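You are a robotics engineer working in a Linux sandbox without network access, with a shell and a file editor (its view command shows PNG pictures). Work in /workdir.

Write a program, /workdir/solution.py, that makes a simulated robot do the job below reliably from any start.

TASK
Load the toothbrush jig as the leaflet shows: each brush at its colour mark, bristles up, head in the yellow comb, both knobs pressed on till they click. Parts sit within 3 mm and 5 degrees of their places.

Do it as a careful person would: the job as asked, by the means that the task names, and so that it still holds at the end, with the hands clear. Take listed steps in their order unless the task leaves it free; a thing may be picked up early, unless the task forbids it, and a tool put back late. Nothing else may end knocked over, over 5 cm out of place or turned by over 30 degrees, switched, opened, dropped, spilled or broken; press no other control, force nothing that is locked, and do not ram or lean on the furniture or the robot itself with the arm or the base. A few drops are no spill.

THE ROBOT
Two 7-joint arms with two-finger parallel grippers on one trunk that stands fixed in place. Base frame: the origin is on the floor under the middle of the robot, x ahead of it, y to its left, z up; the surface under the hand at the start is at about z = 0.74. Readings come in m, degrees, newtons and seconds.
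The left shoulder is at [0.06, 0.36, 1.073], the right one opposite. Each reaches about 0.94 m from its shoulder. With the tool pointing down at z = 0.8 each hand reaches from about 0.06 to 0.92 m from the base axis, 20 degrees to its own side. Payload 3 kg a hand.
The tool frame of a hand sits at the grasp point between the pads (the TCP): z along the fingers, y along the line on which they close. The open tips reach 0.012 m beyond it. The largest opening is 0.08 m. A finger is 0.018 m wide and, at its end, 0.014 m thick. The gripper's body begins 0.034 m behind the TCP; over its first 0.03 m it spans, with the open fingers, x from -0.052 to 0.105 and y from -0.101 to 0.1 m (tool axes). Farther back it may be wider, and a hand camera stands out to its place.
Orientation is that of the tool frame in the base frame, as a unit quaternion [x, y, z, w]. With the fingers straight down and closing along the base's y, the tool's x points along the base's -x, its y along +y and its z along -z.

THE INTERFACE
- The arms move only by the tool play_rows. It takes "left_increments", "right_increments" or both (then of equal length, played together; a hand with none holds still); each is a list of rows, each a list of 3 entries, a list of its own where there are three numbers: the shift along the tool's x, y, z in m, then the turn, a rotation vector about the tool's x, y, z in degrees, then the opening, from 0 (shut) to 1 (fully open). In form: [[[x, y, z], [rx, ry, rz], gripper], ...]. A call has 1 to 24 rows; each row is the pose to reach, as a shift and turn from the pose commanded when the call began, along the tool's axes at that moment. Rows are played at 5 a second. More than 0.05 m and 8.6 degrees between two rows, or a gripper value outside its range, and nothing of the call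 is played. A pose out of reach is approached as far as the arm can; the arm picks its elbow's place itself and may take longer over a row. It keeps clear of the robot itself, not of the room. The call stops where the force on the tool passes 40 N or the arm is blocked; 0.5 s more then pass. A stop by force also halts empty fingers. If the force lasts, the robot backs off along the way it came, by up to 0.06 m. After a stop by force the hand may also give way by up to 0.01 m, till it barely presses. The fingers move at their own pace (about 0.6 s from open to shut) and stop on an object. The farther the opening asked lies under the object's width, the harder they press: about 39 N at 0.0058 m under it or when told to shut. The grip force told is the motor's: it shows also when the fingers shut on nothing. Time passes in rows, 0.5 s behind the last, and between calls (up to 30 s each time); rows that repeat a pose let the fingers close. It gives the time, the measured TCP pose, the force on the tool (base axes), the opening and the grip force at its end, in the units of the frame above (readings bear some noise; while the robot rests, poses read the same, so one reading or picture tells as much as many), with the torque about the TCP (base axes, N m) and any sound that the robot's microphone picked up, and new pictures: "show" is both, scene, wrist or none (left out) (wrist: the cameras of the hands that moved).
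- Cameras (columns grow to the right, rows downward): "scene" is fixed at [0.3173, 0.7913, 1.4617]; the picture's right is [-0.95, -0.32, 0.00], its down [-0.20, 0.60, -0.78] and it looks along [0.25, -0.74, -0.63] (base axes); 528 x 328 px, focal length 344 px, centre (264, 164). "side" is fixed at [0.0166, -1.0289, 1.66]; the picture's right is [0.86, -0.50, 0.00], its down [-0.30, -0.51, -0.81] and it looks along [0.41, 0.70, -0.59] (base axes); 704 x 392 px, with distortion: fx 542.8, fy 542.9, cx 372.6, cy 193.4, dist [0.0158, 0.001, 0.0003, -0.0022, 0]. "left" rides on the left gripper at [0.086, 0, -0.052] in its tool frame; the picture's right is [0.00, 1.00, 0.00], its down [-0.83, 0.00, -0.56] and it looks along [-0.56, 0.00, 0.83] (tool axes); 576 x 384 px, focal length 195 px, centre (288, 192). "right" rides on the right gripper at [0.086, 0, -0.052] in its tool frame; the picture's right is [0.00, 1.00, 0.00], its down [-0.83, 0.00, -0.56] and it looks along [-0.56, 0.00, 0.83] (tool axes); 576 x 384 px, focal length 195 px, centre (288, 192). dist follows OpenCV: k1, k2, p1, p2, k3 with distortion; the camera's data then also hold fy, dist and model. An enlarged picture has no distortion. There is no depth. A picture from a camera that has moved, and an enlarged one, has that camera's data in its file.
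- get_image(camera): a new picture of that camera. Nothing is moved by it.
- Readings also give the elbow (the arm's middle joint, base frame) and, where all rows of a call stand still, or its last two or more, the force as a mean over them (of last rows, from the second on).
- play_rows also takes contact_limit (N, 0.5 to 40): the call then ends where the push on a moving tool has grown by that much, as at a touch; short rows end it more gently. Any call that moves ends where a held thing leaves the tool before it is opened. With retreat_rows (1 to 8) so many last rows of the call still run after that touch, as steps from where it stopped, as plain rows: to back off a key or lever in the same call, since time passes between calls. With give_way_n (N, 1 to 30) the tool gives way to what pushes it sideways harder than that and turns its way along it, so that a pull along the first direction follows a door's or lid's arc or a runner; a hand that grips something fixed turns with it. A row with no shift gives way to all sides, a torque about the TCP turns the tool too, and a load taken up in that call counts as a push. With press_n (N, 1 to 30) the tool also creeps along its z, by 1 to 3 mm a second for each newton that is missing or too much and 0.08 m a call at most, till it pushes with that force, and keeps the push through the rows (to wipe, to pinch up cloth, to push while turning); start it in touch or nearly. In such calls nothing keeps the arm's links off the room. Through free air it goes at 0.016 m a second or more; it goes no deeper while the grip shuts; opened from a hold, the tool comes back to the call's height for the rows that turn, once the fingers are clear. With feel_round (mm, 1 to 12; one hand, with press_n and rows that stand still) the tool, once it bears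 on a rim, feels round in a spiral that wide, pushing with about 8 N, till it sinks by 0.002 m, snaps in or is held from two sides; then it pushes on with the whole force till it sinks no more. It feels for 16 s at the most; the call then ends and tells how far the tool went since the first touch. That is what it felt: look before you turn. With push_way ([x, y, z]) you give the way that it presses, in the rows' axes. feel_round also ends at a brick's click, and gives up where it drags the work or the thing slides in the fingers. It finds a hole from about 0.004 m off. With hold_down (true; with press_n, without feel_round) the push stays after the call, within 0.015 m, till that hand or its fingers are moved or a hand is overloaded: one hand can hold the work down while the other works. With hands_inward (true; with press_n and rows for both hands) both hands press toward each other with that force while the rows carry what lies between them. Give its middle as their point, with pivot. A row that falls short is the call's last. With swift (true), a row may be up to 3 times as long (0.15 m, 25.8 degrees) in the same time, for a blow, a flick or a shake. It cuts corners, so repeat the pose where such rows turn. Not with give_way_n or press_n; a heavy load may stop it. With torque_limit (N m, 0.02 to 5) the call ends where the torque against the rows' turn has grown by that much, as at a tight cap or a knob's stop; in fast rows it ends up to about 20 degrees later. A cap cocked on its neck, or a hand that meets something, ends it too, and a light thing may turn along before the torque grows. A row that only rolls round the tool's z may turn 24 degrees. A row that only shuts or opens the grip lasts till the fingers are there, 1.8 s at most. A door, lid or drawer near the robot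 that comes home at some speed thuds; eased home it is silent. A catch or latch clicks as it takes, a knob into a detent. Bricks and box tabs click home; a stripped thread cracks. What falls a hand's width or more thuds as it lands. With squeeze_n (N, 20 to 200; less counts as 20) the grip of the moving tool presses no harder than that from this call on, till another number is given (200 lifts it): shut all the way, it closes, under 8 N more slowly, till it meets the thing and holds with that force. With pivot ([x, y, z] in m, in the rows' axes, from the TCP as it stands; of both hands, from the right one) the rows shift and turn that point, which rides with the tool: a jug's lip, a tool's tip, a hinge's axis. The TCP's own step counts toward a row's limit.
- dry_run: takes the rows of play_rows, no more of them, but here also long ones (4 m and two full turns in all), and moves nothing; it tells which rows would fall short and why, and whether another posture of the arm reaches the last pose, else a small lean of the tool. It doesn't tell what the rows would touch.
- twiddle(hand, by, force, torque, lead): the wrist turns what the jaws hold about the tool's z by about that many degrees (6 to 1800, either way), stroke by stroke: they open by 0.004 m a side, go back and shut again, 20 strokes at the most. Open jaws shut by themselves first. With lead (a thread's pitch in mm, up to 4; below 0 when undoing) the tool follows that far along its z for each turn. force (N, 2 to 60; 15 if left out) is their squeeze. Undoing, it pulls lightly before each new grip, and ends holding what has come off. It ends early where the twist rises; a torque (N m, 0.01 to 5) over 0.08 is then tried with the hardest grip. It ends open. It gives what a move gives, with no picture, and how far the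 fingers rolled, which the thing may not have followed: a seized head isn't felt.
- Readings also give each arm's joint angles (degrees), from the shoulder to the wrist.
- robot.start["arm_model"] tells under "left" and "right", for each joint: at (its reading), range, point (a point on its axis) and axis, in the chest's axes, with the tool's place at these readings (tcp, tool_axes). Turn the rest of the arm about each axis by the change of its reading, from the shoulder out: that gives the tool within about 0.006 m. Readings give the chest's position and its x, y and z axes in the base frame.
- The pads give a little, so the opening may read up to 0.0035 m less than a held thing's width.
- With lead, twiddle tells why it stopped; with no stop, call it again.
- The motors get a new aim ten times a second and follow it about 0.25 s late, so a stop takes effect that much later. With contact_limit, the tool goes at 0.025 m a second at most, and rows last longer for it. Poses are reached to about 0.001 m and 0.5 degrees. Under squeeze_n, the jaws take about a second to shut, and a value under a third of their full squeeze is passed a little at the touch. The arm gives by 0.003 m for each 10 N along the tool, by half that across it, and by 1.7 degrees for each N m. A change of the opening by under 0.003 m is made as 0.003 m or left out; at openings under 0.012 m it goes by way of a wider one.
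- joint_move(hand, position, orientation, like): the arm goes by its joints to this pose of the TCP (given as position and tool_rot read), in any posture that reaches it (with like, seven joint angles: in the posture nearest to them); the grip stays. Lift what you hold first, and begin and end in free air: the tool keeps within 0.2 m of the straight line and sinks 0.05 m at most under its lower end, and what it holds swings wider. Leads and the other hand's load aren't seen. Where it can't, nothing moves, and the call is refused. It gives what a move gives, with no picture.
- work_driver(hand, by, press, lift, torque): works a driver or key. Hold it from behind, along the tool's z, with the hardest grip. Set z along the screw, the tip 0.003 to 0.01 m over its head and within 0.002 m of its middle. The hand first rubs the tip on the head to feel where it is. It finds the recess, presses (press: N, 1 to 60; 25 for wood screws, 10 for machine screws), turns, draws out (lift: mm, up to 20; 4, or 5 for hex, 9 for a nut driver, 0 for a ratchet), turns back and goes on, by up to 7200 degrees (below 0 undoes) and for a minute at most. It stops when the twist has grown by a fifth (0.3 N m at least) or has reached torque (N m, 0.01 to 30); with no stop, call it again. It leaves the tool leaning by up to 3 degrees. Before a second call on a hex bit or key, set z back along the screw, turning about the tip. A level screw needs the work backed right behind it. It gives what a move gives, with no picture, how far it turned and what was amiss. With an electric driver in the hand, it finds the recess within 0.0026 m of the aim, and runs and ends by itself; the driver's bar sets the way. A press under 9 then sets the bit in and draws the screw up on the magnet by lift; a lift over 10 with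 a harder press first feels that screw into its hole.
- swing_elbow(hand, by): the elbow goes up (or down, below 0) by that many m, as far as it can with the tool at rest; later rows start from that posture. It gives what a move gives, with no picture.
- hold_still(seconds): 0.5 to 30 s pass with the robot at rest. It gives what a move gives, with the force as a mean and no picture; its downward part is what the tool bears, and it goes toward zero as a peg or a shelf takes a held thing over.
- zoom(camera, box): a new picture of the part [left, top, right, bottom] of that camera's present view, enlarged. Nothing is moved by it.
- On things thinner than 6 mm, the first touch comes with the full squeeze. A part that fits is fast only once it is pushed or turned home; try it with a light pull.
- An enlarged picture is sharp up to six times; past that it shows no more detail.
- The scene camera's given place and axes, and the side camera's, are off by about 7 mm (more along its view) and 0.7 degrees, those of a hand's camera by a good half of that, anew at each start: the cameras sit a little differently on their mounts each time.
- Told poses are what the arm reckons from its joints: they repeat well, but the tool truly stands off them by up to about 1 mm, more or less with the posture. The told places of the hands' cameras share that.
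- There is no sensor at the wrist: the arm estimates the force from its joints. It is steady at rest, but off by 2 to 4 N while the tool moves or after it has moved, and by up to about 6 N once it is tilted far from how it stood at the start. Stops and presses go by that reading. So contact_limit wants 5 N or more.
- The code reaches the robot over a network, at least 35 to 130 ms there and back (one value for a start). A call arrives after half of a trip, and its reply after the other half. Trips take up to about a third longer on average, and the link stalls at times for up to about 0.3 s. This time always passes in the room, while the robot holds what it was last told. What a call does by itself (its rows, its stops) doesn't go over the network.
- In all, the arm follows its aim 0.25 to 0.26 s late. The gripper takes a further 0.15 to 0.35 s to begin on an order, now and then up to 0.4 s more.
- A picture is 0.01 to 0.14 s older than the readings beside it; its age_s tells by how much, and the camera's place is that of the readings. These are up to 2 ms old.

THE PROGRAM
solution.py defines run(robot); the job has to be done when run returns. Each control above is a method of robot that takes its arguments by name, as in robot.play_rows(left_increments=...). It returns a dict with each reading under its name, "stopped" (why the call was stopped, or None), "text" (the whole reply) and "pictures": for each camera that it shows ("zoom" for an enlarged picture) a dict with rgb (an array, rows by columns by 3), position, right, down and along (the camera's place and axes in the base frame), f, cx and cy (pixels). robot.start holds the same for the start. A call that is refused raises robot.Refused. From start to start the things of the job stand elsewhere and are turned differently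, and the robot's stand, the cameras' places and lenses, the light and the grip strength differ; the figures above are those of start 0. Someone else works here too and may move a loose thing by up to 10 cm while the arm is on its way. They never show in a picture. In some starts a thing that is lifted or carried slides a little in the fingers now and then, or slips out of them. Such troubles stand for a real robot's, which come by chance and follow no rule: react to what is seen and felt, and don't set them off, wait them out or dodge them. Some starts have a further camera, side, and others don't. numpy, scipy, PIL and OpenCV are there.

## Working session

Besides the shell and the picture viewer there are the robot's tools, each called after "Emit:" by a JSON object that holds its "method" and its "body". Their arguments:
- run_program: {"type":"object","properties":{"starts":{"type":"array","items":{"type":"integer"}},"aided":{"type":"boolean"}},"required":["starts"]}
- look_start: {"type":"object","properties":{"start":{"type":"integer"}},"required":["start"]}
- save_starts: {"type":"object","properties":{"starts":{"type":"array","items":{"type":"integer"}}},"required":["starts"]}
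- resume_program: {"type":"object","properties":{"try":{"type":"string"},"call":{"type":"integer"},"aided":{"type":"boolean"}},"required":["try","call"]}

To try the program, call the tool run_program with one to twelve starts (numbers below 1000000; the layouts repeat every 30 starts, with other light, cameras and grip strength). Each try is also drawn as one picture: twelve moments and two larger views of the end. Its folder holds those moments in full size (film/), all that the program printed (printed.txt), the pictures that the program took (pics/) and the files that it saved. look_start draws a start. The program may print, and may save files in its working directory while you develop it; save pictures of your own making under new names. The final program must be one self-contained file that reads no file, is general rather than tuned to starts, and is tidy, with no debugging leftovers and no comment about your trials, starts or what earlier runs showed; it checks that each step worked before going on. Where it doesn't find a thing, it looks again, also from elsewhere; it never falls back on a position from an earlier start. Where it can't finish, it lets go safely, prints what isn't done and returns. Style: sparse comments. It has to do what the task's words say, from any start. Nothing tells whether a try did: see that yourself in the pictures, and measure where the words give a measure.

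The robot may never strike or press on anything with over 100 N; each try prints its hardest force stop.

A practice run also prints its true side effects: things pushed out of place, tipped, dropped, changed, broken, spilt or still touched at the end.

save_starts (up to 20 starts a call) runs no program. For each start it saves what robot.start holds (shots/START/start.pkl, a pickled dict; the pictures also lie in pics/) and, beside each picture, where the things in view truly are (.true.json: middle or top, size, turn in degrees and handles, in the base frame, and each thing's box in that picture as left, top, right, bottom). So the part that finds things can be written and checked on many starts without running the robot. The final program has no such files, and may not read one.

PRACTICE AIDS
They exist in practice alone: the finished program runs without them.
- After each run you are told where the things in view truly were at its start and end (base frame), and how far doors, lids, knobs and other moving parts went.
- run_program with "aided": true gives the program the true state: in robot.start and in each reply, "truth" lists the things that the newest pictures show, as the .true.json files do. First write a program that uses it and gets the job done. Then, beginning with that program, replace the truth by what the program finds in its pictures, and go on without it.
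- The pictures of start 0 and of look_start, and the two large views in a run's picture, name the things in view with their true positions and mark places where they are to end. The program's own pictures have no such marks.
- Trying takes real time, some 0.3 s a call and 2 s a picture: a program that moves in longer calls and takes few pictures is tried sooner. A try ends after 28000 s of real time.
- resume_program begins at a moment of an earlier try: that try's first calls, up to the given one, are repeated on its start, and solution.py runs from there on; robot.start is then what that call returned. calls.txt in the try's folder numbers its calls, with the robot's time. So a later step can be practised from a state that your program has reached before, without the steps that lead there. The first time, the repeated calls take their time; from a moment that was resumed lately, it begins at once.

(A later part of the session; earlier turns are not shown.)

```bash
cd /workdir/dev; sed -n 1,330p p6_job.py
```

```text
# ---------------------------------------------------------------- the job

HOVER = 55 * MM
TABLE_GUESS = 0.74


def in_place(seat, T):
    off = inv(seat) @ T
    return (np.abs(off[:3, 3]) < np.array((2.2, 2.2, 3.5)) * MM).all() and (np.abs(angles(off)) < 2).all()


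class Cell:
    """The two hands and what they know of the table."""

    def __init__(self, robot):
        self.hands = [Hand(robot, "left"), Hand(robot, "right")]
        self.jig, self.marks, self.fixed, self.parts, self.doubts = None, [], [], [], []

    @property
    def table(self):
        return self.jig[2, 3] - PLATE

    def seated(self, *sorts):
        return [part for part in self.parts if part.seat is not None and part.kind.sort in sorts]

    def loose(self, kind):
        return [part for part in self.parts if part.seat is None and part.kind.upright is kind]

    def propped(self, part):
        level_on_table = abs(part.T[2, 3] - self.table) < 2 * MM and abs(angles(part.T)[1]) < 1
        return not (level_on_table and part.kind in part.kind.upright.stances)

    def fallen(self, part):
        return part.kind is not part.kind.upright or self.propped(part)

    def things(self, *without):
        return [(part.T, part.kind.solid) for part in self.parts if part not in without]

    def room(self, *without):
        return Room(self.table, self.fixed + self.doubts + self.things(*without))

    def rooms(self, part):
        """What is in the way of taking a part, and of seating it: the fingers fit between the brushes."""
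        return self.room(part), self.room(part, *self.seated("brush"))

    def cover(self, *without):
        return Boxes([(self.jig, WALLS + POSTS)] + self.things(*without))

    # Moving about

    def park(self, hand):
        goal = tool_pose(0.62, 0.61 * hand.side, hand.shoulder[2] - 0.12)
        if norm((hand.tool - goal)[:3, 3]) > 0.02:
            rise = hand.within_reach(raised(hand.tool, np.clip(goal[2, 3] - 0.05 - hand.tool[2, 3], 0, 0.12)))
            self.carry(hand, rise, goal)
            hand.unwind()

    def carry(self, hand, *goals, **options):
        arrived = hand.move(*goals, **options)
        hand.check_grip()
        if not arrived:
            raise Trouble(f"the {hand.name} hand was stopped on its way")

    def travel(self, hand, goal, gap=None):
        """Goes to a pose over whatever lies between, with the other hand out of the way."""
        self.park(self.hands[hand is self.hands[0]])
        room, load = self.room(hand.part), hand.part and (hand.part.kind.boxes, inv(hand.hold))
        width = round(max(hand.gap, gap or 0), 3)
        ends = min(12 * MM, *(room.spare(T, width, load) - 0.5 * MM for T in (hand.tool, goal)))
        for height in self.table + np.array((0, 70, 85, 100, 120, 150, 200)) * MM:
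            way = [raised(T, max(0.0, height - T[2, 3])) for T in (hand.tool, goal)]
            if all(room.spare(T, width, load) > ends for T in hand.path(way, 0.012)[len(hand.path(way[:1], 0.012)):]):
                break
        self.carry(hand, *way, goal, gap=gap)
        hand.unwind()

    # Looking

    def find_jig(self):
        hand = self.hands[0]
        self.park(self.hands[1])
        for x, y in ((0.58, 0.08), (0.62, -0.05), (0.6, 0.25), (0.48, 0.05)):
            self.carry(hand, tool_pose(x, y, TABLE_GUESS + 0.26), gap=OPEN)
            view = hand.look()
            jig = spot_jig([view], TABLE_GUESS + PLATE)
            if jig is not None:
                self.jig, agreement = fit([("light", PLATE_RIM), ("not light", SOCKETS)], jig, [view], FLAT, None, (8, 4, 2))
                self.marks = read_marks([view], fit([("not light", SOCKETS)], self.jig, [view], SHIFTS, None, (4, 2))[0])
                note("jig", show(self.jig), agreement, self.marks)
                if agreement > 0.4:
                    return
        raise Lost("the jig was not found")

    def study(self, hand):
        """Calibrates a hand's camera on the jig."""
        s, (x, y, z), views = hand.side, self.jig[:3, 3], []
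        self.park(self.hands[hand is self.hands[0]])
        for extra in (0.0, 0.03):
            for T, ends in ((tool_pose(x - 0.01, y + 0.05 * s, z + 0.15), (1, -1)),
                            (tool_pose(x - 0.05, y + 0.05 * s, z + 0.13, 60 * s), (s,)),
                            (tool_pose(x - 0.08, y + 0.10 * s, z + 0.12, 0, -25), (s,)),
                            (tool_pose(x - 0.05, y + 0.14 * s, z + 0.14, -45 * s, 20), (s,)),
                            (tool_pose(x + 0.05, y + 0.13 * s, z + 0.14, -90 * s), (s, -s))):
                self.carry(hand, hand.within_reach(raised(T, extra)), gap=OPEN)
                views += [hand.look(apply(self.jig, block((-125, 70), (60 * e, 185 * e), (0,)))) for e in ends]
            hand.jig, agreement = calibrate(hand, views, self.jig, jig_outline(self.marks))
            note(hand.name, show(hand.jig), agreement, show(hand.mount))
            if agreement > 0.7:
                hand.doubt = 1.5 * MM
                return views
        raise Lost(f"the {hand.name} camera could not be calibrated")

    def overview(self, hand, shift=0.0):
        """Views of a hand's side of the table."""
        s, (x, y, z), views = hand.side, self.jig[:3, 3] + (shift, shift * hand.side, shift), []
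        self.park(self.hands[hand is self.hands[0]])
        for T in (tool_pose(x + 0.05, y + 0.13 * s, z + 0.14, -90 * s), tool_pose(x + 0.06, y + 0.28 * s, z + 0.25),
                  tool_pose(x - 0.11, y + 0.32 * s, z + 0.25), tool_pose(x - 0.24, y + 0.2 * s, z + 0.25, 0, 14)):
            T = hand.within_reach(T)
            self.carry(hand, hand.within_reach(raised(hand.tool, max(0.0, z + 0.13 - hand.tool[2, 3]))), T, gap=OPEN)
            views.append(hand.look())
        return views

    def missing(self, kind):
        return [wanted for wanted, _ in self.steps()].count(kind) - sum(part.kind.upright is kind for part in self.parts)

    def take_stock(self, views, before):
        """Finds the loose parts; one that has moved since before may have tumbled, and gets a closer look."""
        self.parts = [part for part in self.parts if part.seat is not None]
        area = (0.6, self.jig[1, 3]), (0.44, 0.72)
        top, kinds = TopView(views, *area, self.cover()), (*COMBS.values(), BAR, *BRUSHES.values(), KNOB)
        for kind in filter(self.missing, kinds):
            self.parts += [Part(kind, T) for T in
                           detect(top, kind, self.missing(kind), self.table, [(self.jig, JIG_SOLID)] + self.things())]
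        for part in [part for part in self.parts if before and part.seat is None]:
            if not any(old.kind is part.kind and norm((old.T - part.T)[:3, 3]) < 4 * MM for old in before):
                self.parts.remove(part)
                self.examine(part.kind, part.T @ pose(z=part.kind.back / 2))
        for kind in filter(self.missing, kinds):
            for line in rummage(kind, self.single_out(kind, views), *area, self.table)[:3]:
                if self.missing(kind):
                    self.examine(kind, line)
        return not any(map(self.missing, kinds))

    def survey(self, views=None):
        before, self.doubts = self.parts, []
        views = views or [view for hand in self.hands for view in self.overview(hand)]
        if not self.take_stock(views, before):
            self.take_stock([view for hand in self.hands[::-1] for view in self.overview(hand, 0.06)] + views, self.parts)

    def single_out(self, kind, views):
        alike = (kind.colour, "blue") if kind.colour == "white" else (kind.colour,)
        known = [(part.T, part.kind.solid) for part in self.parts if part.kind.colour in alike]
        for view in views:
            view.single_out(kind.colour, known + self.fixed[1:] + [(self.jig, [mark(y, -1) for y in SLOTS])])
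        return views

    def nearer_hand(self, T):
        return self.hands[int(T[1, 3] < self.jig[1, 3] / 2)]

    def look_from(self, hand, tool, points=None):
        tool = hand.within_reach(tool)
        while self.room().spare(tool, OPEN) < 10 * MM:
            tool = hand.within_reach(pose(-0.01, 0, 0.01) @ tool)
        self.travel(hand, tool, OPEN)
        return hand.look(points)

    def examine(self, kind, line):
        """Looks from all round at what lies along a line, and notes it if it is a part of this kind."""
        hand, reach = self.nearer_hand(line), kind.half / MM + 25
        points = apply(line, block((-reach, reach), (-30, 30), (-20, 30)))
        tools = [tool_pose(*line[:2, 3], self.table + 0.1 + 0.4 * kind.half, angles(line)[0] + yaw) for yaw in (0, 90, 180, 270)]
        tools = sorted((T for T in tools if hand.spare_turn(T) > 16), key=lambda T: hand.split(T)[3])
        views = [self.look_from(hand, T, points) for T in tools]
        line = trace(kind, line, self.single_out(kind, views))
        note("trace", show(line))
        stance, T, agreement = recognise(kind, line, views, hand.jig[2, 3] - PLATE, self.cover())
        known = [part for part in self.parts if part.kind.upright is kind]
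        if agreement < 0.56 or any(norm((part.T - T)[:3, 3]) < 10 * MM for part in known):
            return False
        if stance is LYING_KNOB:
            T = min(T, T @ pose(yaw=180), key=lambda S: abs(wrap(angles(S)[0] - hand.bearing(S) + 45 * hand.side)))
        if kind is KNOB:
            yaw = angles(T)[0] * (stance is LYING_KNOB)
            view = self.look_from(hand, tool_pose(*T[:2, 3], T[2, 3] + 0.07, yaw), apply(T, block((-20, 20), (-20, 20), (0, 20))))
            T = fit(stance.outline, T, [view], ROUND, None, (3, 1.5))[0]
            if stance is LYING_KNOB and not hollow(T @ stance.stance, view):
                T = T @ pose(yaw=180)
            if stance is KNOB and hollow(raised(T, KNOB.top), view):
                stance = UPTURNED_KNOB
        note("examine", kind.name, show(stance.stance)[3:], agreement, show(T))
        self.parts.append(Part(stance, T))
        return True

    def seek(self, part):
        """Looks for a part round the place where it is expected."""
        self.parts.remove(part)
        kind, (x, y) = part.kind.upright, part.T[:2, 3]
        view = self.look_from(self.nearer_hand(part.T), tool_pose(x - 0.03, y, self.table + 0.22))
        lines = rummage(kind, self.single_out(kind, [view]), (x, y), (kind.half + 0.1,) * 2, self.table)
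        if not any(self.examine(kind, line) for line in lines[:2]):
            raise Trouble(f"the {kind.name} is not where it should be")

    def prepare(self):
        self.find_jig()
        close, views = [], []
        for hand in self.hands:
            close += self.study(hand)
            self.marks = read_marks(close, hand.jig)
            note(self.marks)
            views += self.overview(hand)
        self.jig = self.hands[0].jig.copy()
        self.jig[:3, 3] = np.mean([hand.jig[:3, 3] for hand in self.hands], 0)
        self.fixed = [(self.jig, JIG_SOLID)]
        leaflet = spot_leaflet(views, self.jig)
        if leaflet is None:
            leaflet = spot_leaflet(views + self.overview(self.hands[1], 0.06), self.jig)
        if leaflet is not None:
            self.fixed.append((leaflet @ LEAFLET_LEAN, LEAFLET))
        self.survey(views)

    def sight(self, hand, part, tool, gap):
        """Goes over a loose part and measures it from close by; the bar is also seen from over a hole."""
        views, over = [], raised(tool, HOVER)
        if part.kind is BAR:
            way = part.T[:3, 0] * np.sign(part.T[:3, 0] @ tool[:3, 0])
            for T in (pose(*way * shift) @ over for shift in (0.11, 0.08, -0.13, -0.09)):
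                if not views and self.room().approach(hand, T, gap) >= 0:
                    self.travel(hand, T, gap)
                    views.append(hand.look(apply(part.T, BAR.corners)))
        self.travel(hand, over, gap)
        views.append(hand.look(apply(part.T, part.kind.corners)))
        if not self.propped(part):
            part.T[2, 3] = hand.jig[2, 3] - PLATE
        T, agreement = fit(part.kind.outline, part.T, views, ROUND if part.kind.sort == "knob" else FLAT, self.cover(part),
                           (10, 5, 2.5, 1.2))
        note("sight", part.kind.name, round(agreement, 2), show(T), show(inv(part.T) @ T))
        if agreement < (0.4 if self.fallen(part) else 0.6):
            self.parts.remove(part)
            raise Trouble(f"the {part.kind.name} is not where it was")
        part.T = T

    def gauge(self, hand):
        """Measures how the part sits in the hand, as far as the camera can tell; gives the view."""
        kind, T = hand.part.kind, hand.tool @ inv(hand.hold)
        view = hand.look()
        if kind.sort != "knob":
            S, agreement = fit_level(kind.outline, T, [view], None, (7, 3, 1.5, 1), FLAT[kind is BAR:])
            note("gauge", kind.name, round(agreement, 2), show(inv(T) @ S))
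            T, hand.hold = S, inv(S) @ hand.tool
        view.own.append((T, kind.solid))
        return view

    def aim(self, hand, local, height, offset=None):
        """Measures the jig and the held part from this posture; gives the part's seat."""
        views = []
        if offset is not None:
            self.travel(hand, hand.within_reach(pose(*offset) @ raised(hand.jig @ local @ hand.hold, height)))
            views.append(self.gauge(hand))
        self.travel(hand, raised(hand.jig @ local @ hand.hold, height))
        views.append(self.gauge(hand))
        combs = self.seated("comb") if hand.part.kind.sort == "brush" else []
        outline = jig_outline(self.marks) + [(shade, [apply(comb.seat, piece) for piece in pieces])
                                             for comb in combs for shade, pieces in comb.kind.outline[:1]]
        jig, agreement = fit(outline, hand.jig, views, FLAT if offset is None else SHIFTS, self.cover(hand.part, *combs),
                             (2.5, 1.2))
        note("aim", round(agreement, 2), show(inv(hand.jig) @ jig))
        return (jig if agreement > 0.5 else hand.jig) @ local

    def check(self, hand, part):
        """Whether a part lies in its seat."""
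        view = hand.look(apply(part.T, part.kind.corners))
        if part.kind is KNOB:
            S, agreement = fit(KNOB.outline, part.T, [view], (0, 1, 2))
        else:
            S, agreement = fit_level(part.kind.outline, part.T, [view], freedom=FLAT[part.kind is BAR:])
        seat, part.T = part.T, S
        note("check", part.kind.name, round(agreement, 2), show(inv(seat) @ S))
        if agreement < 0.55 and part.kind is not KNOB:
            raise Trouble(f"the {part.kind.name} is not where it was put")
        return in_place(seat, S)

    # Handling

    def pick(self, hand, part, grasp):
        self.sight(hand, part, part.T @ grasp.approach, grasp.gap + 0.02)
        self.take(hand, part, grasp.approach, grasp.hold, grasp.gap)

    def take(self, hand, part, approach, hold, gap):
        goal = part.T @ approach
        self.carry(hand, raised(goal, part.kind.top + 4 * MM), gap=gap)
        if hand.touch(goal, 7) and hand.tool[2, 3] > goal[2, 3] + 2.5 * MM:
            raise Trouble(f"the fingers met something beside the {part.kind.name}")
        hand.grip(0.0)
        if not 0.4 * part.kind.width < hand.gap < part.kind.width + 5 * MM:
            raise Trouble(f"the {part.kind.name} was not gripped")
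        x, _, z = apply(inv(goal), hand.tool[:3, 3])
        hand.part, hand.hold = part, hold @ pose(x, 0, z)
        self.carry(hand, raised(hand.tool, 0.04), stride=0.015)

    def lower(self, hand, T, height):
        """Lowers the held part from this height until it touches; gives how far it stays above T."""
        self.carry(hand, raised(T @ hand.hold, height), stride=0.015)
        hand.touch(raised(T @ hand.hold, -1.5 * MM))
        return hand.height(T)

    def wiggle(self, hand, seat, along, across):
        """Feels for the seat along a small rectangle, with a light push."""
        loop = [(1, -1), (1, -1 / 3), (1, 1 / 3), (1, 1), (-1, 1), (-1, 1 / 3), (-1, -1 / 3), (-1, -1)]
        hand.press(4, [seat[:3, :3] @ (x * along * MM, y * across * MM, 0) for x, y in loop * 2 + [(0, 0)] * 3])
        return hand.height(seat)

    def release(self, hand, T, slack=5 * MM):
        hand.part.T, hand.part = T, None
        hand.grip(hand.gap + 2 * slack)
        self.carry(hand, raised(hand.tool, 0.025), stride=0.012)
        self.carry(hand, raised(hand.tool, HOVER - 0.025), gap=0.045)

    def put_down(self, hand, T):
        self.gauge(hand)
        self.travel(hand, raised(T @ hand.hold, 0.04))
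        self.gauge(hand)
        if self.lower(hand, T, 14 * MM) > 7 * MM:
            self.doubts.append((T, hand.part.kind.solid))
            raise Trouble(f"something lies under the {hand.part.kind.name}")
        self.release(hand, T)

    def drag(self, hand, part, tool, shift):
        local = inv(part.T) @ tool
        self.sight(hand, part, tool, 0.04)
```

```bash
cd /workdir/dev; sed -n 330,600p p6_job.py; cat devlog.py build.sh sm.sh tr.sh
```

```text
        self.sight(hand, part, tool, 0.04)
        tool = part.T @ local
        self.carry(hand, raised(tool, 8 * MM), gap=0.0)
        hand.touch(raised(tool, -4 * MM))
        hand.press(5, np.linspace((0, 0, 0), shift, int(norm(shift) / (6 * MM)) + 2)[1:])
        self.carry(hand, raised(hand.tool, HOVER), gap=0.05)
        part.T = pose(*shift * 0.9) @ part.T
        self.seek(part)

    def hand_over(self, part, righted, giver, first, give, taker, second):
        """One hand takes the part across its sides from the other, and lays it down."""
        self.pick(giver, part, first)
        self.gauge(giver)
        self.carry(giver, giver.within_reach(raised(giver.tool, give[2, 3] - giver.tool[2, 3])), give)
        T = giver.tool @ inv(giver.hold) @ part.kind.stance @ inv(righted.stance)
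        take = T @ second.hold
        self.carry(taker, take @ pose(z=-0.12), gap=righted.width + 0.022)
        self.carry(taker, take @ pose(z=-0.035), stride=0.02)
        if not taker.touch(take, 8):
            taker.grip(0.0)
        if not 0.4 * righted.width < taker.gap < righted.width + 8 * MM:
            taker.move(take, gap=0.04)
            taker.move(take @ pose(z=-0.12))
            raise Trouble(f"the {taker.name} hand did not get the {righted.name}")
        giver.grip(giver.gap + 0.02)
        giver.part, taker.part, taker.hold, part.kind = None, part, second.hold, righted
        self.carry(giver, giver.tool @ pose(z=-0.12), stride=0.02)
        self.lay_aside(taker)
        self.seek(part)

    def lay_aside(self, hand):
        part, seat = hand.part, self.jig @ self.open_steps()[0][1]
        part.T = hand.tool @ inv(hand.hold)
        stop = plan_stop(self.hands, *self.rooms(part), part, seat, hand, hand.hold)
        if stop is None:
            raise Lost(f"there is no room to lay the {part.kind.name} down")
        self.put_down(hand, stop)

    def right(self, part, seat, righted=None):
        """Gives a tumbled part a quarter turn; tells whether there was a way."""
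        if part.kind.sort != "knob":
            righted = righted or part.kind.righted
            plan = plan_handover(self.hands, self.room(part), part, righted)
            if plan:
                note("handover", plan[0].name, [(g.along, g.pitch, g.roll) for g in (plan[1], plan[4])], show(plan[2]))
                self.hand_over(part, righted, *plan)
            return bool(plan)
        plan = plan_tilt(self.hands, *self.rooms(part), part, seat, -1 if righted else 1)
        if plan:
            hand, grasp, hold, stop = plan
            note("tilt", hand.name, grasp.pitch, show(hold @ DOWN), show(stop))
            self.pick(hand, part, grasp)
            hand.hold = hold
            self.put_down(hand, stop)
            self.seek(part)
        return bool(plan)

    def insert(self, hand, local):
        """Lowers the held part into its seat and lets go; tells whether it went in."""
        kind, back = hand.part.kind, (hand.jig @ local @ hand.hold)[:3, 0]
        if kind is KNOB:
            seat = self.aim(hand, local, 24 * MM, (0, 0, 0.04))
            if self.lower(hand, seat, 18 * MM) > 7 * MM:
                hand.press(8, feel_round=4)
            home = hand.height(seat) < 7 * MM
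        elif kind is BAR:
            seat = self.aim(hand, local, 36 * MM, back * 0.11 + (0, 0, 0.025))
            home = self.lower(hand, seat, 29 * MM) < 5 * MM
            for along in (0.7, 2, 3.2):
                home = home or self.wiggle(hand, seat, along, 2) < 5 * MM
        elif kind.sort == "comb":
            seat = self.aim(hand, local, 16 * MM, back * 0.09 + hand.jig[:3, :3] @ (-0.8 * local[0, 3], 0, 0.052))
            home = self.lower(hand, seat, 11 * MM) < 1.8 * MM
            for size in (1.3, 1.8, 2.5):
                home = home or self.wiggle(hand, seat, size, 1.5 * size) < 2.2 * MM
        else:
            seat = self.aim(hand, local, 22 * MM)
            home = self.lower(hand, seat, 13 * MM) < 2.5 * MM
        if home:
            self.release(hand, seat, 1.8 * MM if kind.sort == "brush" else 4 * MM)
        else:
            self.carry(hand, raised(hand.tool, 0.025), stride=0.012)
        return home

    def click(self, hand, knob, clicks):
        """Presses a knob on with the shut fingertips."""
        yaw = hand.split(hand.tool)[3]
        top = tool_pose(*apply(knob.T, (0, 0, KNOB.top + 12 * MM)), yaw)
        self.carry(hand, raised(top, 0.03), gap=0.0)
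        self.carry(hand, raised(top, 7 * MM), stride=0.012)
        hand.touch(raised(top, -2 * MM))
        for force in (18, 25, 30):
            if hand.clicks == clicks:
                hand.press(force)
        self.carry(hand, raised(top, 0.02), stride=0.01)
        self.carry(hand, raised(top, 0.04), gap=0.045)
        if hand.clicks == clicks:
            raise Trouble("the knob did not click")

    def fit_in(self, hand, part, local):
        """Seats the held part, and takes it up again while it lies askew."""
        clicks = hand.clicks
        for again in range(3):
            if again:
                self.take_back(part)
            if not (self.insert(hand, local) or self.insert(hand, local)):
                raise Trouble(f"the {part.kind.name} did not go in")
            part.grip = hand, hand.hold
            if part.kind is KNOB:
                self.click(hand, part, clicks)
            if self.check(hand, part) or part.kind is KNOB:
                part.seat = local
                return
        raise Lost(f"the {part.kind.name} stays askew in its seat")

    def take_back(self, part):
        hand, hold = part.grip
        part.seat = None
        self.take(hand, part, hold, hold, part.kind.width + 4 * MM)

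    def inspect(self):
        """Looks over the brushes once more before the bar goes on."""
        for hand in self.hands:
            brushes = [part for part in self.seated("brush") if part.seat[1, 3] * hand.side > 0]
            view = self.look_from(hand, tool_pose(*apply(self.jig, (0.0, 0.07 * hand.side, 0.13))),
                                  np.vstack([apply(part.T, part.kind.corners) for part in brushes]))
            for part in brushes:
                T, agreement = fit(part.kind.outline, hand.jig @ part.seat, [view])
                note("inspect", part.kind.name, round(agreement, 2), show(inv(hand.jig @ part.seat) @ T))
                if agreement < 0.6 or not in_place(hand.jig @ part.seat, T):
                    (placer, hold), local = part.grip, part.seat
                    part.T, part.seat = placer.jig @ local, None
                    self.travel(placer, raised(part.T @ hold, HOVER), 0.045)
                    if not self.check(placer, part):
                        self.take_back(part)
                        self.fit_in(placer, part, local)
                    part.seat = local

    def advance(self, kind, seat):
        """Seats a part of this kind, or rights one, or brings one to where it can be taken."""
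        parts = sorted(self.loose(kind), key=lambda part: norm((part.T - seat)[:3, 3]) if kind is KNOB else -part.T[1, 3])
        if not parts:
            raise Trouble(f"no {kind.name} is in sight")
        fallen = [part for part in parts if self.fallen(part)]
        if any(self.right(part, seat) for part in fallen if not self.propped(part)):
            return
        for part in parts * (not fallen):
            plan = plan_direct(self.hands, *self.rooms(part), part, seat)
            if plan:
                _, hand, grasp, target = plan
                note("direct", part.kind.name, hand.name, grasp.along, grasp.pitch, grasp.roll, grasp.gap)
                self.pick(hand, part, grasp)
                self.fit_in(hand, part, inv(self.jig) @ target)
                return
        for part in fallen or parts:
            plan = plan_relay(self.hands, *self.rooms(part), part, seat)
            if plan:
                hand, grasp, stop = plan
                note("relay", part.kind.name, hand.name, grasp.along, grasp.pitch, grasp.roll, grasp.gap, show(stop))
                self.pick(hand, part, grasp)
                self.put_down(hand, stop)
                if fallen:
                    self.seek(part)
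                return
        for part in fallen or parts:
            plan = plan_drag(self.hands, self.room(part), part)
            if plan:
                hand, tool, shift = plan
                note("drag", part.kind.name, hand.name, show(tool), shift)
                self.drag(hand, part, tool, shift)
                return
        raise Trouble(f"no {kind.name} is within reach")

    def free(self, hand):
        """Lays down what a hand holds, or takes the empty hand off the work."""
        if hand.part:
            hand.move(raised(hand.tool, 0.04), stride=0.015)
            hand.check_grip()
            self.lay_aside(hand)
        elif hand.tool[2, 3] < TABLE_GUESS + 0.1:
            hand.grip(hand.gap + 4 * MM)
            hand.move(raised(hand.tool, HOVER), stride=0.015)

    def clear(self):
        for hand in sorted(self.hands, key=lambda hand: hand.part is not None):
            self.free(hand)

    def steps(self):
        yield from ((COMBS[colour], pose(COMB_X[colour] * MM, yaw=90)) for colour in COMBS)
        yield from ((BRUSHES[colour], pose(0, y * MM, COMB_FLOOR * MM)) for colour, y in zip(self.marks, SLOTS))
        yield BAR, pose(POST_X * MM, 0, SHOULDER * MM, 90)
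        yield from ((KNOB, pose(POST_X * MM, y * MM, SHOULDER * MM + BAR.top)) for y in (POST_Y, -POST_Y))

    def open_steps(self):
        seats = [part.seat[:3, 3] for part in self.parts if part.seat is not None]
        return [(kind, local) for kind, local in self.steps() if all(norm(seat - local[:3, 3]) > MM for seat in seats)]

    def work(self):
        troubled, inspected, tries = False, False, collections.Counter()
        while steps := self.open_steps():
            kind, local = steps[0]
            tries[len(steps)] += 1 + troubled
            TAG[0] = kind.name
            if tries[len(steps)] > 18:
                raise Lost(f"the {kind.name} could not be seated")
            try:
                if troubled:
                    self.clear()
                    self.survey()
                    troubled = False
                if kind is BAR and not inspected:
                    self.inspect()
                    inspected = True
                self.advance(kind, self.jig @ local)
            except Trouble as trouble:
                print(f"Looking again: {trouble}.")
                troubled = True

    def leave(self):
        """Sets down whatever a hand still holds and parks both."""
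        for hand in self.hands:
            with contextlib.suppress(Trouble, Lost, hand.robot.Refused):
                self.free(hand)
            with contextlib.suppress(Trouble, hand.robot.Refused):
                if hand.part:
                    hand.touch(raised(hand.tool, self.table - hand.tool[2, 3]))
                    self.release(hand, hand.tool @ inv(hand.hold))
                self.park(hand)


def run(robot):
    cell = Cell(robot)
    try:
        cell.prepare()
        EXTRA.update({h.name: (h.jig, h.mount) for h in cell.hands})
        cell.work()
        print("The jig is loaded.")
    except (Trouble, Lost, robot.Refused) as reason:
        left = ", ".join(kind.name for kind, _ in cell.open_steps()) if cell.parts else "all parts"
        print(f"Giving up: {reason}. Not loaded: {left}.")
    cell.leave()


# ---- development only
import pickle, time
VIEWS = []
_view_init = View.__init__
def _logged(self, picture, hand):
    _view_init(self, picture, hand)
    ok, jpg = cv2.imencode('.png', picture['rgb'])
    VIEWS.append(dict(arm=hand.name, tool=self.tool, gap=self.gap, mount=hand.mount.copy(), camera=hand.camera, gains=hand.gains, t=hand.reply.get('time_s'),
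                      pic={k: v for k, v in picture.items() if k != 'rgb'}, png=jpg, tag=TAG[0]))
    self.index = len(VIEWS) - 1; self.t = hand.reply.get('time_s')
TAG = ['']
View.__init__ = _logged
_read = Hand.read
TRACE = []
def _read2(self, reply):
    _read(self, reply)
    extra = [l for l in reply['text'].split('\n') if not l.startswith(('time_s', 'left_', 'right_', 'chest', 'left joints', 'right joints'))]
    if not reply.get('pictures') or not TRACE: TRACE.append(f"{reply['time_s']:.1f} {self.name[0]} {np.round(self.tool[:3,3]*1000,1).tolist()} {np.round(self.split(self.tool)[3:6],1).tolist()} gap {self.gap*1000:.1f} grip {reply[self.name+'_grip_force']} F {self.force.tolist()} M {reply[self.name+'_moment']} q {[round(q) for q in reply[self.name+'_joint angles']]} v{len(VIEWS)} {' | '.join(extra)}")
Hand.read = _read2
_print = print
def print(*a):
    s = ' '.join(str(x) for x in a); TRACE.append('## ' + s); _print(s)
def note(*a):
    TRACE.append('#  ' + ' '.join(str(np.round(x, 4).tolist()) if isinstance(x, (np.ndarray, np.floating)) else str(x) for x in a))
def show(T):
    return np.round(np.r_[T[:3, 3] * 1000, angles(T)], 2).tolist()
EXTRA = {}
_run = run
def run(robot):
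    t0 = time.time()
    try:
        _run(robot)
    finally:
        _print('real', round(time.time() - t0), 'cpu', round(time.process_time()))
        pickle.dump((VIEWS, EXTRA), open('views.pkl', 'wb'))
        open('trace.txt', 'w').write('\n'.join(TRACE))
FITS = []
_fit = fit
def fit(outline, T, views, freedom=FLAT, obstacles=None, reaches=(5, 2.5, 1.2)):
    S, a = _fit(outline, T, views, freedom, obstacles, reaches)
    kind = [k.name + (str(n) if n else '') for b in [*BRUSHES.values(), *COMBS.values(), BAR, KNOB] for n, k in enumerate(b.stances) if k.outline is outline]
    FITS.append(dict(kind=kind[0] if kind else 'jig', T=T.copy(), S=S.copy(), a=a, views=[v.index for v in views], freedom=freedom, outline=None if kind else outline, own=[list(v.own) for v in views], t=views[-1].t,
                     obstacles=None if obstacles is None else vars(obstacles), reaches=reaches))
    return S, a
EXTRA['fits'] = FITS
#!/bin/bash
# build.sh [test.py] : development build with logging
cd /workdir/dev; cat p[0-9]*.py $1 devlog.py > ../solution.py; python3 -m py_compile ../solution.py
#!/bin/bash
# sm.sh run [filter] : notes, one line per action
grep '^#' /workdir/runs/$1/trace.txt | grep -v '^#  err' | sed -n '/^#  \(direct\|relay\|drag\)/,$p' | sed 's/, /,/g; s/-0\.0\b/0/g; s/^#  //' | awk '{ if ($1=="direct"||$1=="relay"||$1=="drag") printf "\n"; printf "%s | ", $0 }' | sed -E 's/ brush//g; s/sight [a-z]* *[a-z]* ([0-9.]*) \[[^]]*\]/S \1/g; s/(gauge|check) [a-z]+( comb| bar)? /\1 /g; s/(\.[0-9])[0-9]([],])/\1\2/g; s/(\.[0-9][0-9])[0-9]+/\1/g; s/,0(\.0)?\]/]/g' | grep -E "${2:-.}"; echo
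#!/bin/bash
# tr.sh run from to : trace without joints
awk -v a=$2 -v b=$3 '{ if ($1+0>0) t=$1+0; if (t>=a && t<=b) print }' /workdir/runs/$1/trace.txt | sed -E 's/ q \[[^]]*\]//; s/, /,/g' | cut -c1-${4:-230}
```

```bash
cd /workdir/dev; grep -E '^##|recognise|examine|inspect|rummage|handover|tilt|drag|relay' ../runs/027_start8/trace.txt | cut -c1-260; tail -1 ../runs/027_start8/trace.txt | cut -c1-100; ls ../runs/027_start8
```

```text
#  relay yellow comb left 132 0 0 0.02 [500.0, 130.34, 740.0, 90.0, -0.0, 0.0]
## Looking again: the green brush slipped out of the fingers.
#  rummage [(0.98, [656.0, 232.24, 748.0, 34.0]), (0.87, [652.0, 228.24, 775.0, 32.0]), (0.35, [754.0, 292.24, 748.0, 28.0]), (0.34, [564.0, 164.24, 748.0, 42.0]), (0.31, [760.0, 292.24, 775.0, 28.0]), (0.2, [558.0, 162.24, 775.0, 40.0])]
#  recognise [(2, 0.74, [756.0, 33.0, 12.0, 7.0]), (0, 0.65, [758.0, 34.0, 12.0, -2.0]), (3, 0.59, [740.0, 34.0, -0.0, 0.0]), (3, 0.51, [754.0, -146.0, -10.0, 4.0]), (2, 0.51, [740.0, 34.0, -0.0, 0.0])]
#  examine green brush [0.0, -0.0, -90.0] 0.7358 [654.8, 231.81, 755.62, 33.48, 12.36, 0.0]
#  relay green brush left -8 -16 0 0.023 [500.0, 220.74, 740.0, 60.0, -0.0, 0.0]
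#  rummage [(0.96, [502.0, 222.74, 748.0, 60.0]), (0.87, [486.0, 216.74, 775.0, 60.0]), (0.37, [442.0, 124.74, 748.0, 62.0]), (0.34, [558.0, 322.74, 748.0, 58.0]), (0.32, [546.0, 316.74, 775.0, 56.0]), (0.25, [414.0, 124.74, 775.0, 46.0])]
#  recognise [(2, 0.86, [740.0, 60.0, -0.0, 0.0]), (2, 0.79, [740.0, 60.0, -1.0, 2.0]), (0, 0.73, [740.0, 60.0, -0.0, 0.0]), (0, 0.66, [741.0, 60.0, -1.0, -15.0]), (3, 0.64, [740.0, 60.0, -0.0, 0.0])]
#  examine green brush [0.0, -0.0, -90.0] 0.8568 [498.03, 219.72, 739.91, 60.22, -0.0, 0.0]
#  handover right [(16, 0, 0), (-75, -8, 0)] [616.0, -9.33, 909.33, -0.0, 0.0, -135.0]
## Looking again: the green brush slipped out of the fingers.
#  rummage [(0.97, [498.0, 226.24, 748.0, 62.0]), (0.95, [494.0, 236.24, 775.0, 60.0]), (0.33, [450.0, 122.24, 748.0, 70.0]), (0.33, [554.0, 326.24, 748.0, 58.0]), (0.32, [438.0, 132.24, 775.0, 66.0]), (0.3, [554.0, 334.24, 775.0, 56.0])]
#  recognise [(2, 1.01, [740.0, 62.0, -0.0, 0.0]), (2, 0.92, [741.0, 62.0, 1.0, -2.0]), (1, 0.67, [740.0, 60.0, -0.0, 0.0]), (0, 0.66, [740.0, 61.0, -0.0, 0.0]), (3, 0.65, [740.0, 61.0, -0.0, 0.0])]
#  examine green brush [0.0, -0.0, -90.0] 1.0099 [496.19, 224.55, 739.91, 61.58, -0.0, 0.0]
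#  handover right [(16, 0, 0), (-75, -8, 0)] [616.0, -9.33, 909.33, -0.0, 0.0, -135.0]
#  rummage [(0.81, [496.0, 104.74, 748.0, 88.0]), (0.75, [486.0, 112.74, 775.0, 88.0]), (0.37, [494.0, -9.26, 748.0, 84.0]), (0.32, [498.0, 218.74, 748.0, 92.0]), (0.34, [484.0, -5.26, 775.0, 84.0]), (0.2, [514.0, -15.26, 775.0, 112.0])]
#  recognise [(0, 0.99, [740.0, 89.0, -0.0, 0.0]), (0, 0.92, [741.0, 89.0, -0.0, -0.0]), (3, 0.8, [740.0, 89.0, -0.0, 0.0]), (2, 0.71, [740.0, 89.0, -0.0, 0.0]), (1, 0.66, [740.0, 90.0, -0.0, 0.0])]
#  examine green brush [0.0, -0.0, 0.0] 0.9912 [500.76, 100.87, 739.91, 89.43, -0.0, 0.0]
## Looking again: the white brush slipped out of the fingers.
#  recognise [(0, 0.94, [740.0, 89.0, -0.0, 0.0]), (0, 0.88, [741.0, 89.0, -1.0, -0.0]), (3, 0.75, [740.0, 89.0, -0.0, 0.0]), (2, 0.69, [740.0, 89.0, -0.0, 0.0]), (1, 0.69, [740.0, 89.0, -0.0, 0.0])]
#  examine white brush [0.0, -0.0, 0.0] 0.9397 [538.37, -260.08, 740.09, 89.04, -0.0, 0.0]
#  inspect green brush 0.93 [0.32, 1.11, 0.0, -0.19, -0.0, 0.0]
#  inspect pink brush 0.94 [0.1, 0.86, 0.0, -0.32, -0.0, 0.0]
#  inspect white brush 0.8 [0.22, 0.78, 0.0, -0.63, -0.0, 0.0]
#  inspect white brush 0.85 [0.48, 0.68, 0.0, -0.46, -0.0, 0.0]
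#  inspect green brush 0.95 [0.97, 1.29, 0.0, -0.1, -0.0, 0.0]
#  inspect pink brush 0.94 [0.44, 0.89, 0.0, -0.26, -0.0, 0.0]
#  inspect orange brush 0.86 [-0.53, 0.44, 0.0, 0.03, -0.0, 0.0]
#  inspect orange brush 0.9 [-0.45, 0.51, 0.0, -0.07, -0.0, 0.0]
#  inspect white brush 0.89 [0.01, 0.59, 0.0, 0.38, -0.0, 0.0]
#  inspect white brush 0.85 [0.87, 1.23, 0.0, -0.06, -0.0, 0.0]
#  drag red bar left [878.92, 120.81, 764.62, -16.28, -24.0, -180.0] [-0.0293, 0.1008, 0.0]
#  rummage [(1.0, [856.69, 151.19, 748.0, 92.0]), (0.93, [842.69, 163.19, 775.0, 92.0]), (0.35, [846.69, 349.19, 748.0, 94.0]), (0.35, [862.69, -46.81, 748.0, 92.0]), (0.34, [858.69, -34.81, 775.0, 98.0]), (0.31, [850.69, 363.19, 775.0, 84.0])]
#  recognise [(0, 0.91, [740.0, 91.0, -0.0, 0.0]), (0, 0.91, [740.0, -89.0, -0.0, 0.0]), (0, 0.83, [740.0, 91.0, -0.0, 0.0]), (0, 0.83, [740.0, -89.0, 0.0, -0.0])]
#  examine red bar [0.0, -0.0, 0.0] 0.9058 [856.78, 152.06, 739.91, 91.45, -0.0, 0.0]
#  drag red bar left [861.83, 195.78, 763.52, -11.57, -12.0, -180.0] [-0.0297, 0.1007, 0.0]
#  rummage [(1.0, [827.76, 250.07, 748.0, 92.0]), (0.93, [817.76, 260.07, 775.0, 92.0]), (0.35, [817.76, 448.07, 748.0, 94.0]), (0.35, [831.76, 52.07, 748.0, 90.0]), (0.34, [829.76, 62.07, 775.0, 98.0]), (0.3, [823.76, 460.07, 775.0, 84.0])]
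#  recognise [(0, 0.73, [742.0, 92.0, -0.0, -8.0]), (0, 0.73, [742.0, -88.0, 0.0, 8.0]), (0, 0.71, [740.0, 92.0, -0.0, 0.0]), (0, 0.71, [740.0, -88.0, -0.0, 0.0])]
#  examine red bar [0.0, -0.0, 0.0] 0.7312 [827.61, 249.8, 740.49, 91.63, -0.0, 0.0]
## The jig is loaded.
1055.8 r [620.8, -609.9, 952.0] [0.0, 0.0, 0.1] gap 45.1 grip 0.0 F [1.0, -0.6, 0.5] M [-0.03, 0.22,
calls.txt
film
film.png
pics
printed.txt
solution.py
trace.txt
views.pkl
```

Emit:
{"method": "run_program", "body": {"starts": [6,9,2]}}

```text
start 6: the program ran to its end; ended at 672 s after 420 calls; force stops 0; side effects: none; picture: runs/028_start6/film.png
truly, at the start (base frame, m): handle comb middle [0.507, 0.013, 0.753], turned 87.0 degrees; neck comb middle [0.818, 0.027, 0.753], turned -93.0 degrees; sample toothbrush middle [0.323, 0.335, 0.749], turned -76.0 degrees; sample toothbrush middle [0.422, -0.31, 0.749], turned -127.0 degrees; sample toothbrush middle [0.622, 0.431, 0.749], turned 98.0 degrees; sample toothbrush middle [0.569, -0.256, 0.749], turned -123.0 degrees; sample toothbrush middle [0.812, 0.305, 0.749], turned -100.0 degrees; sample toothbrush middle [0.75, -0.231, 0.749], turned 77.0 degrees; sample toothbrush middle [0.532, 0.356, 0.749], turned -73.0 degrees; sample toothbrush middle [0.869, -0.273, 0.749], turned -107.0 degrees; sample toothbrush middle [0.684, -0.28, 0.749], turned -81.0 degrees; sample toothbrush middle [0.705, 0.465, 0.749], turned 102.0 degrees; keeper bar middle [0.873, 0.055, 0.745], turned -93.0 degrees; push knob middle [0.468, 0.302, 0.749], turned 119.0 degrees; push knob middle [0.397, -0.146, 0.749], turned -69.0 degrees
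truly, at the end (base frame, m): handle comb middle [0.635, 0.051, 0.763], turned 90.0 degrees; neck comb middle [0.732, 0.051, 0.763], turned 90.0 degrees; sample toothbrush middle [0.683, 0.182, 0.775], turned 0.0 degrees; sample toothbrush middle [0.683, 0.153, 0.775], turned 0.0 degrees; sample toothbrush middle [0.684, 0.124, 0.775], turned 0.0 degrees; sample toothbrush middle [0.683, 0.008, 0.775], turned 0.0 degrees; sample toothbrush middle [0.684, 0.066, 0.775], turned 0.0 degrees; sample toothbrush middle [0.683, 0.036, 0.775], turned 0.0 degrees; sample toothbrush middle [0.683, 0.094, 0.775], turned 0.0 degrees; sample toothbrush middle [0.685, -0.022, 0.775], turned 0.0 degrees; sample toothbrush middle [0.683, -0.08, 0.775], turned 0.0 degrees; sample toothbrush middle [0.684, -0.05, 0.775], turned 0.0 degrees; keeper bar middle [0.689, 0.05, 0.784], turned 90.0 degrees; push knob middle [0.689, 0.216, 0.799], turned 119.0 degrees; push knob middle [0.689, -0.116, 0.799], turned -68.0 degrees
The jig is loaded.
real 495 cpu 46

start 9: the program ran to its end; ended at 685 s after 421 calls; force stops 0; side effects: none; picture: runs/028_start9/film.png
truly, at the start (base frame, m): handle comb middle [0.436, 0.019, 0.753], turned 47.0 degrees; neck comb middle [0.811, 0.017, 0.753], turned -91.0 degrees; sample toothbrush middle [0.402, 0.358, 0.749], turned 145.0 degrees; sample toothbrush middle [0.355, -0.272, 0.749], turned -119.0 degrees; sample toothbrush middle [0.659, 0.461, 0.749], turned -82.0 degrees; sample toothbrush middle [0.553, -0.315, 0.749], turned 84.0 degrees; sample toothbrush middle [0.941, 0.334, 0.749], turned 151.0 degrees; sample toothbrush middle [0.732, -0.307, 0.749], turned 85.0 degrees; sample toothbrush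 middle [0.582, 0.36, 0.749], turned 92.0 degrees; sample toothbrush middle [0.84, -0.311, 0.749], turned -79.0 degrees; sample toothbrush middle [0.688, -0.301, 0.749], turned 87.0 degrees; sample toothbrush middle [0.803, 0.303, 0.749], turned -89.0 degrees; keeper bar middle [0.879, 0.084, 0.745], turned -92.0 degrees; push knob middle [0.513, 0.257, 0.749], turned -173.0 degrees; push knob middle [0.546, -0.149, 0.749], turned -142.0 degrees
truly, at the end (base frame, m): handle comb middle [0.635, 0.051, 0.763], turned 90.0 degrees; neck comb middle [0.732, 0.051, 0.763], turned -90.0 degrees; sample toothbrush middle [0.684, 0.182, 0.775], turned 0.0 degrees; sample toothbrush middle [0.683, 0.153, 0.775], turned 0.0 degrees; sample toothbrush middle [0.684, 0.124, 0.775], turned 0.0 degrees; sample toothbrush middle [0.683, 0.037, 0.775], turned 0.0 degrees; sample toothbrush middle [0.683, 0.008, 0.775], turned 0.0 degrees; sample toothbrush middle [0.684, 0.065, 0.775], turned 0.0 degrees; sample toothbrush middle [0.683, 0.094, 0.775], turned 0.0 degrees; sample toothbrush middle [0.683, -0.021, 0.775], turned 0.0 degrees; sample toothbrush middle [0.683, -0.08, 0.775], turned 0.0 degrees; sample toothbrush middle [0.683, -0.05, 0.775], turned 0.0 degrees; keeper bar middle [0.69, 0.05, 0.784], turned -90.0 degrees; push knob middle [0.689, 0.216, 0.799], turned -173.0 degrees; push knob middle [0.689, -0.116, 0.799], turned -158.0 degrees
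Looking again: the brass knob is not where it was.
The jig is loaded.
real 508 cpu 50

start 2: the program ran to its end; ended at 705 s after 417 calls; force stops 0; side effects: none; picture: runs/028_start2/film.png
truly, at the start (base frame, m): handle comb middle [0.439, -0.021, 0.753], turned 76.0 degrees; neck comb middle [0.817, -0.002, 0.753], turned 96.0 degrees; sample toothbrush middle [0.43, 0.319, 0.749], turned -65.0 degrees; sample toothbrush middle [0.47, -0.334, 0.749], turned 85.0 degrees; sample toothbrush middle [0.659, 0.385, 0.749], turned 94.0 degrees; sample toothbrush middle [0.579, -0.234, 0.749], turned 83.0 degrees; sample toothbrush middle [0.825, 0.378, 0.749], turned 78.0 degrees; sample toothbrush middle [0.769, -0.289, 0.749], turned -116.0 degrees; sample toothbrush middle [0.557, 0.419, 0.749], turned 65.0 degrees; sample toothbrush middle [0.915, -0.27, 0.749], turned -114.0 degrees; sample toothbrush middle [0.674, -0.252, 0.749], turned -77.0 degrees; sample toothbrush middle [0.749, 0.42, 0.749], turned -103.0 degrees; keeper bar middle [0.869, 0.026, 0.745], turned -90.0 degrees; push knob middle [0.49, 0.165, 0.749], turned -42.0 degrees; push knob middle [0.532, -0.154, 0.749], turned 138.0 degrees
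truly, at the end (base frame, m): handle comb middle [0.635, 0.051, 0.763], turned 90.0 degrees; neck comb middle [0.732, 0.051, 0.763], turned 90.0 degrees; sample toothbrush middle [0.683, 0.182, 0.775], turned 0.0 degrees; sample toothbrush middle [0.683, 0.153, 0.775], turned 0.0 degrees; sample toothbrush middle [0.683, 0.124, 0.775], turned 0.0 degrees; sample toothbrush middle [0.683, 0.037, 0.775], turned 0.0 degrees; sample toothbrush middle [0.683, 0.066, 0.775], turned 0.0 degrees; sample toothbrush middle [0.684, 0.007, 0.775], turned 0.0 degrees; sample toothbrush middle [0.683, 0.095, 0.775], turned 0.0 degrees; sample toothbrush middle [0.683, -0.021, 0.775], turned 0.0 degrees; sample toothbrush middle [0.683, -0.079, 0.775], turned 0.0 degrees; sample toothbrush middle [0.683, -0.05, 0.775], turned 0.0 degrees; keeper bar middle [0.689, 0.05, 0.784], turned -90.0 degrees; push knob middle [0.689, 0.216, 0.799], turned -42.0 degrees; push knob middle [0.689, -0.116, 0.799], turned 139.0 degrees
The jig is loaded.
real 518 cpu 47
```

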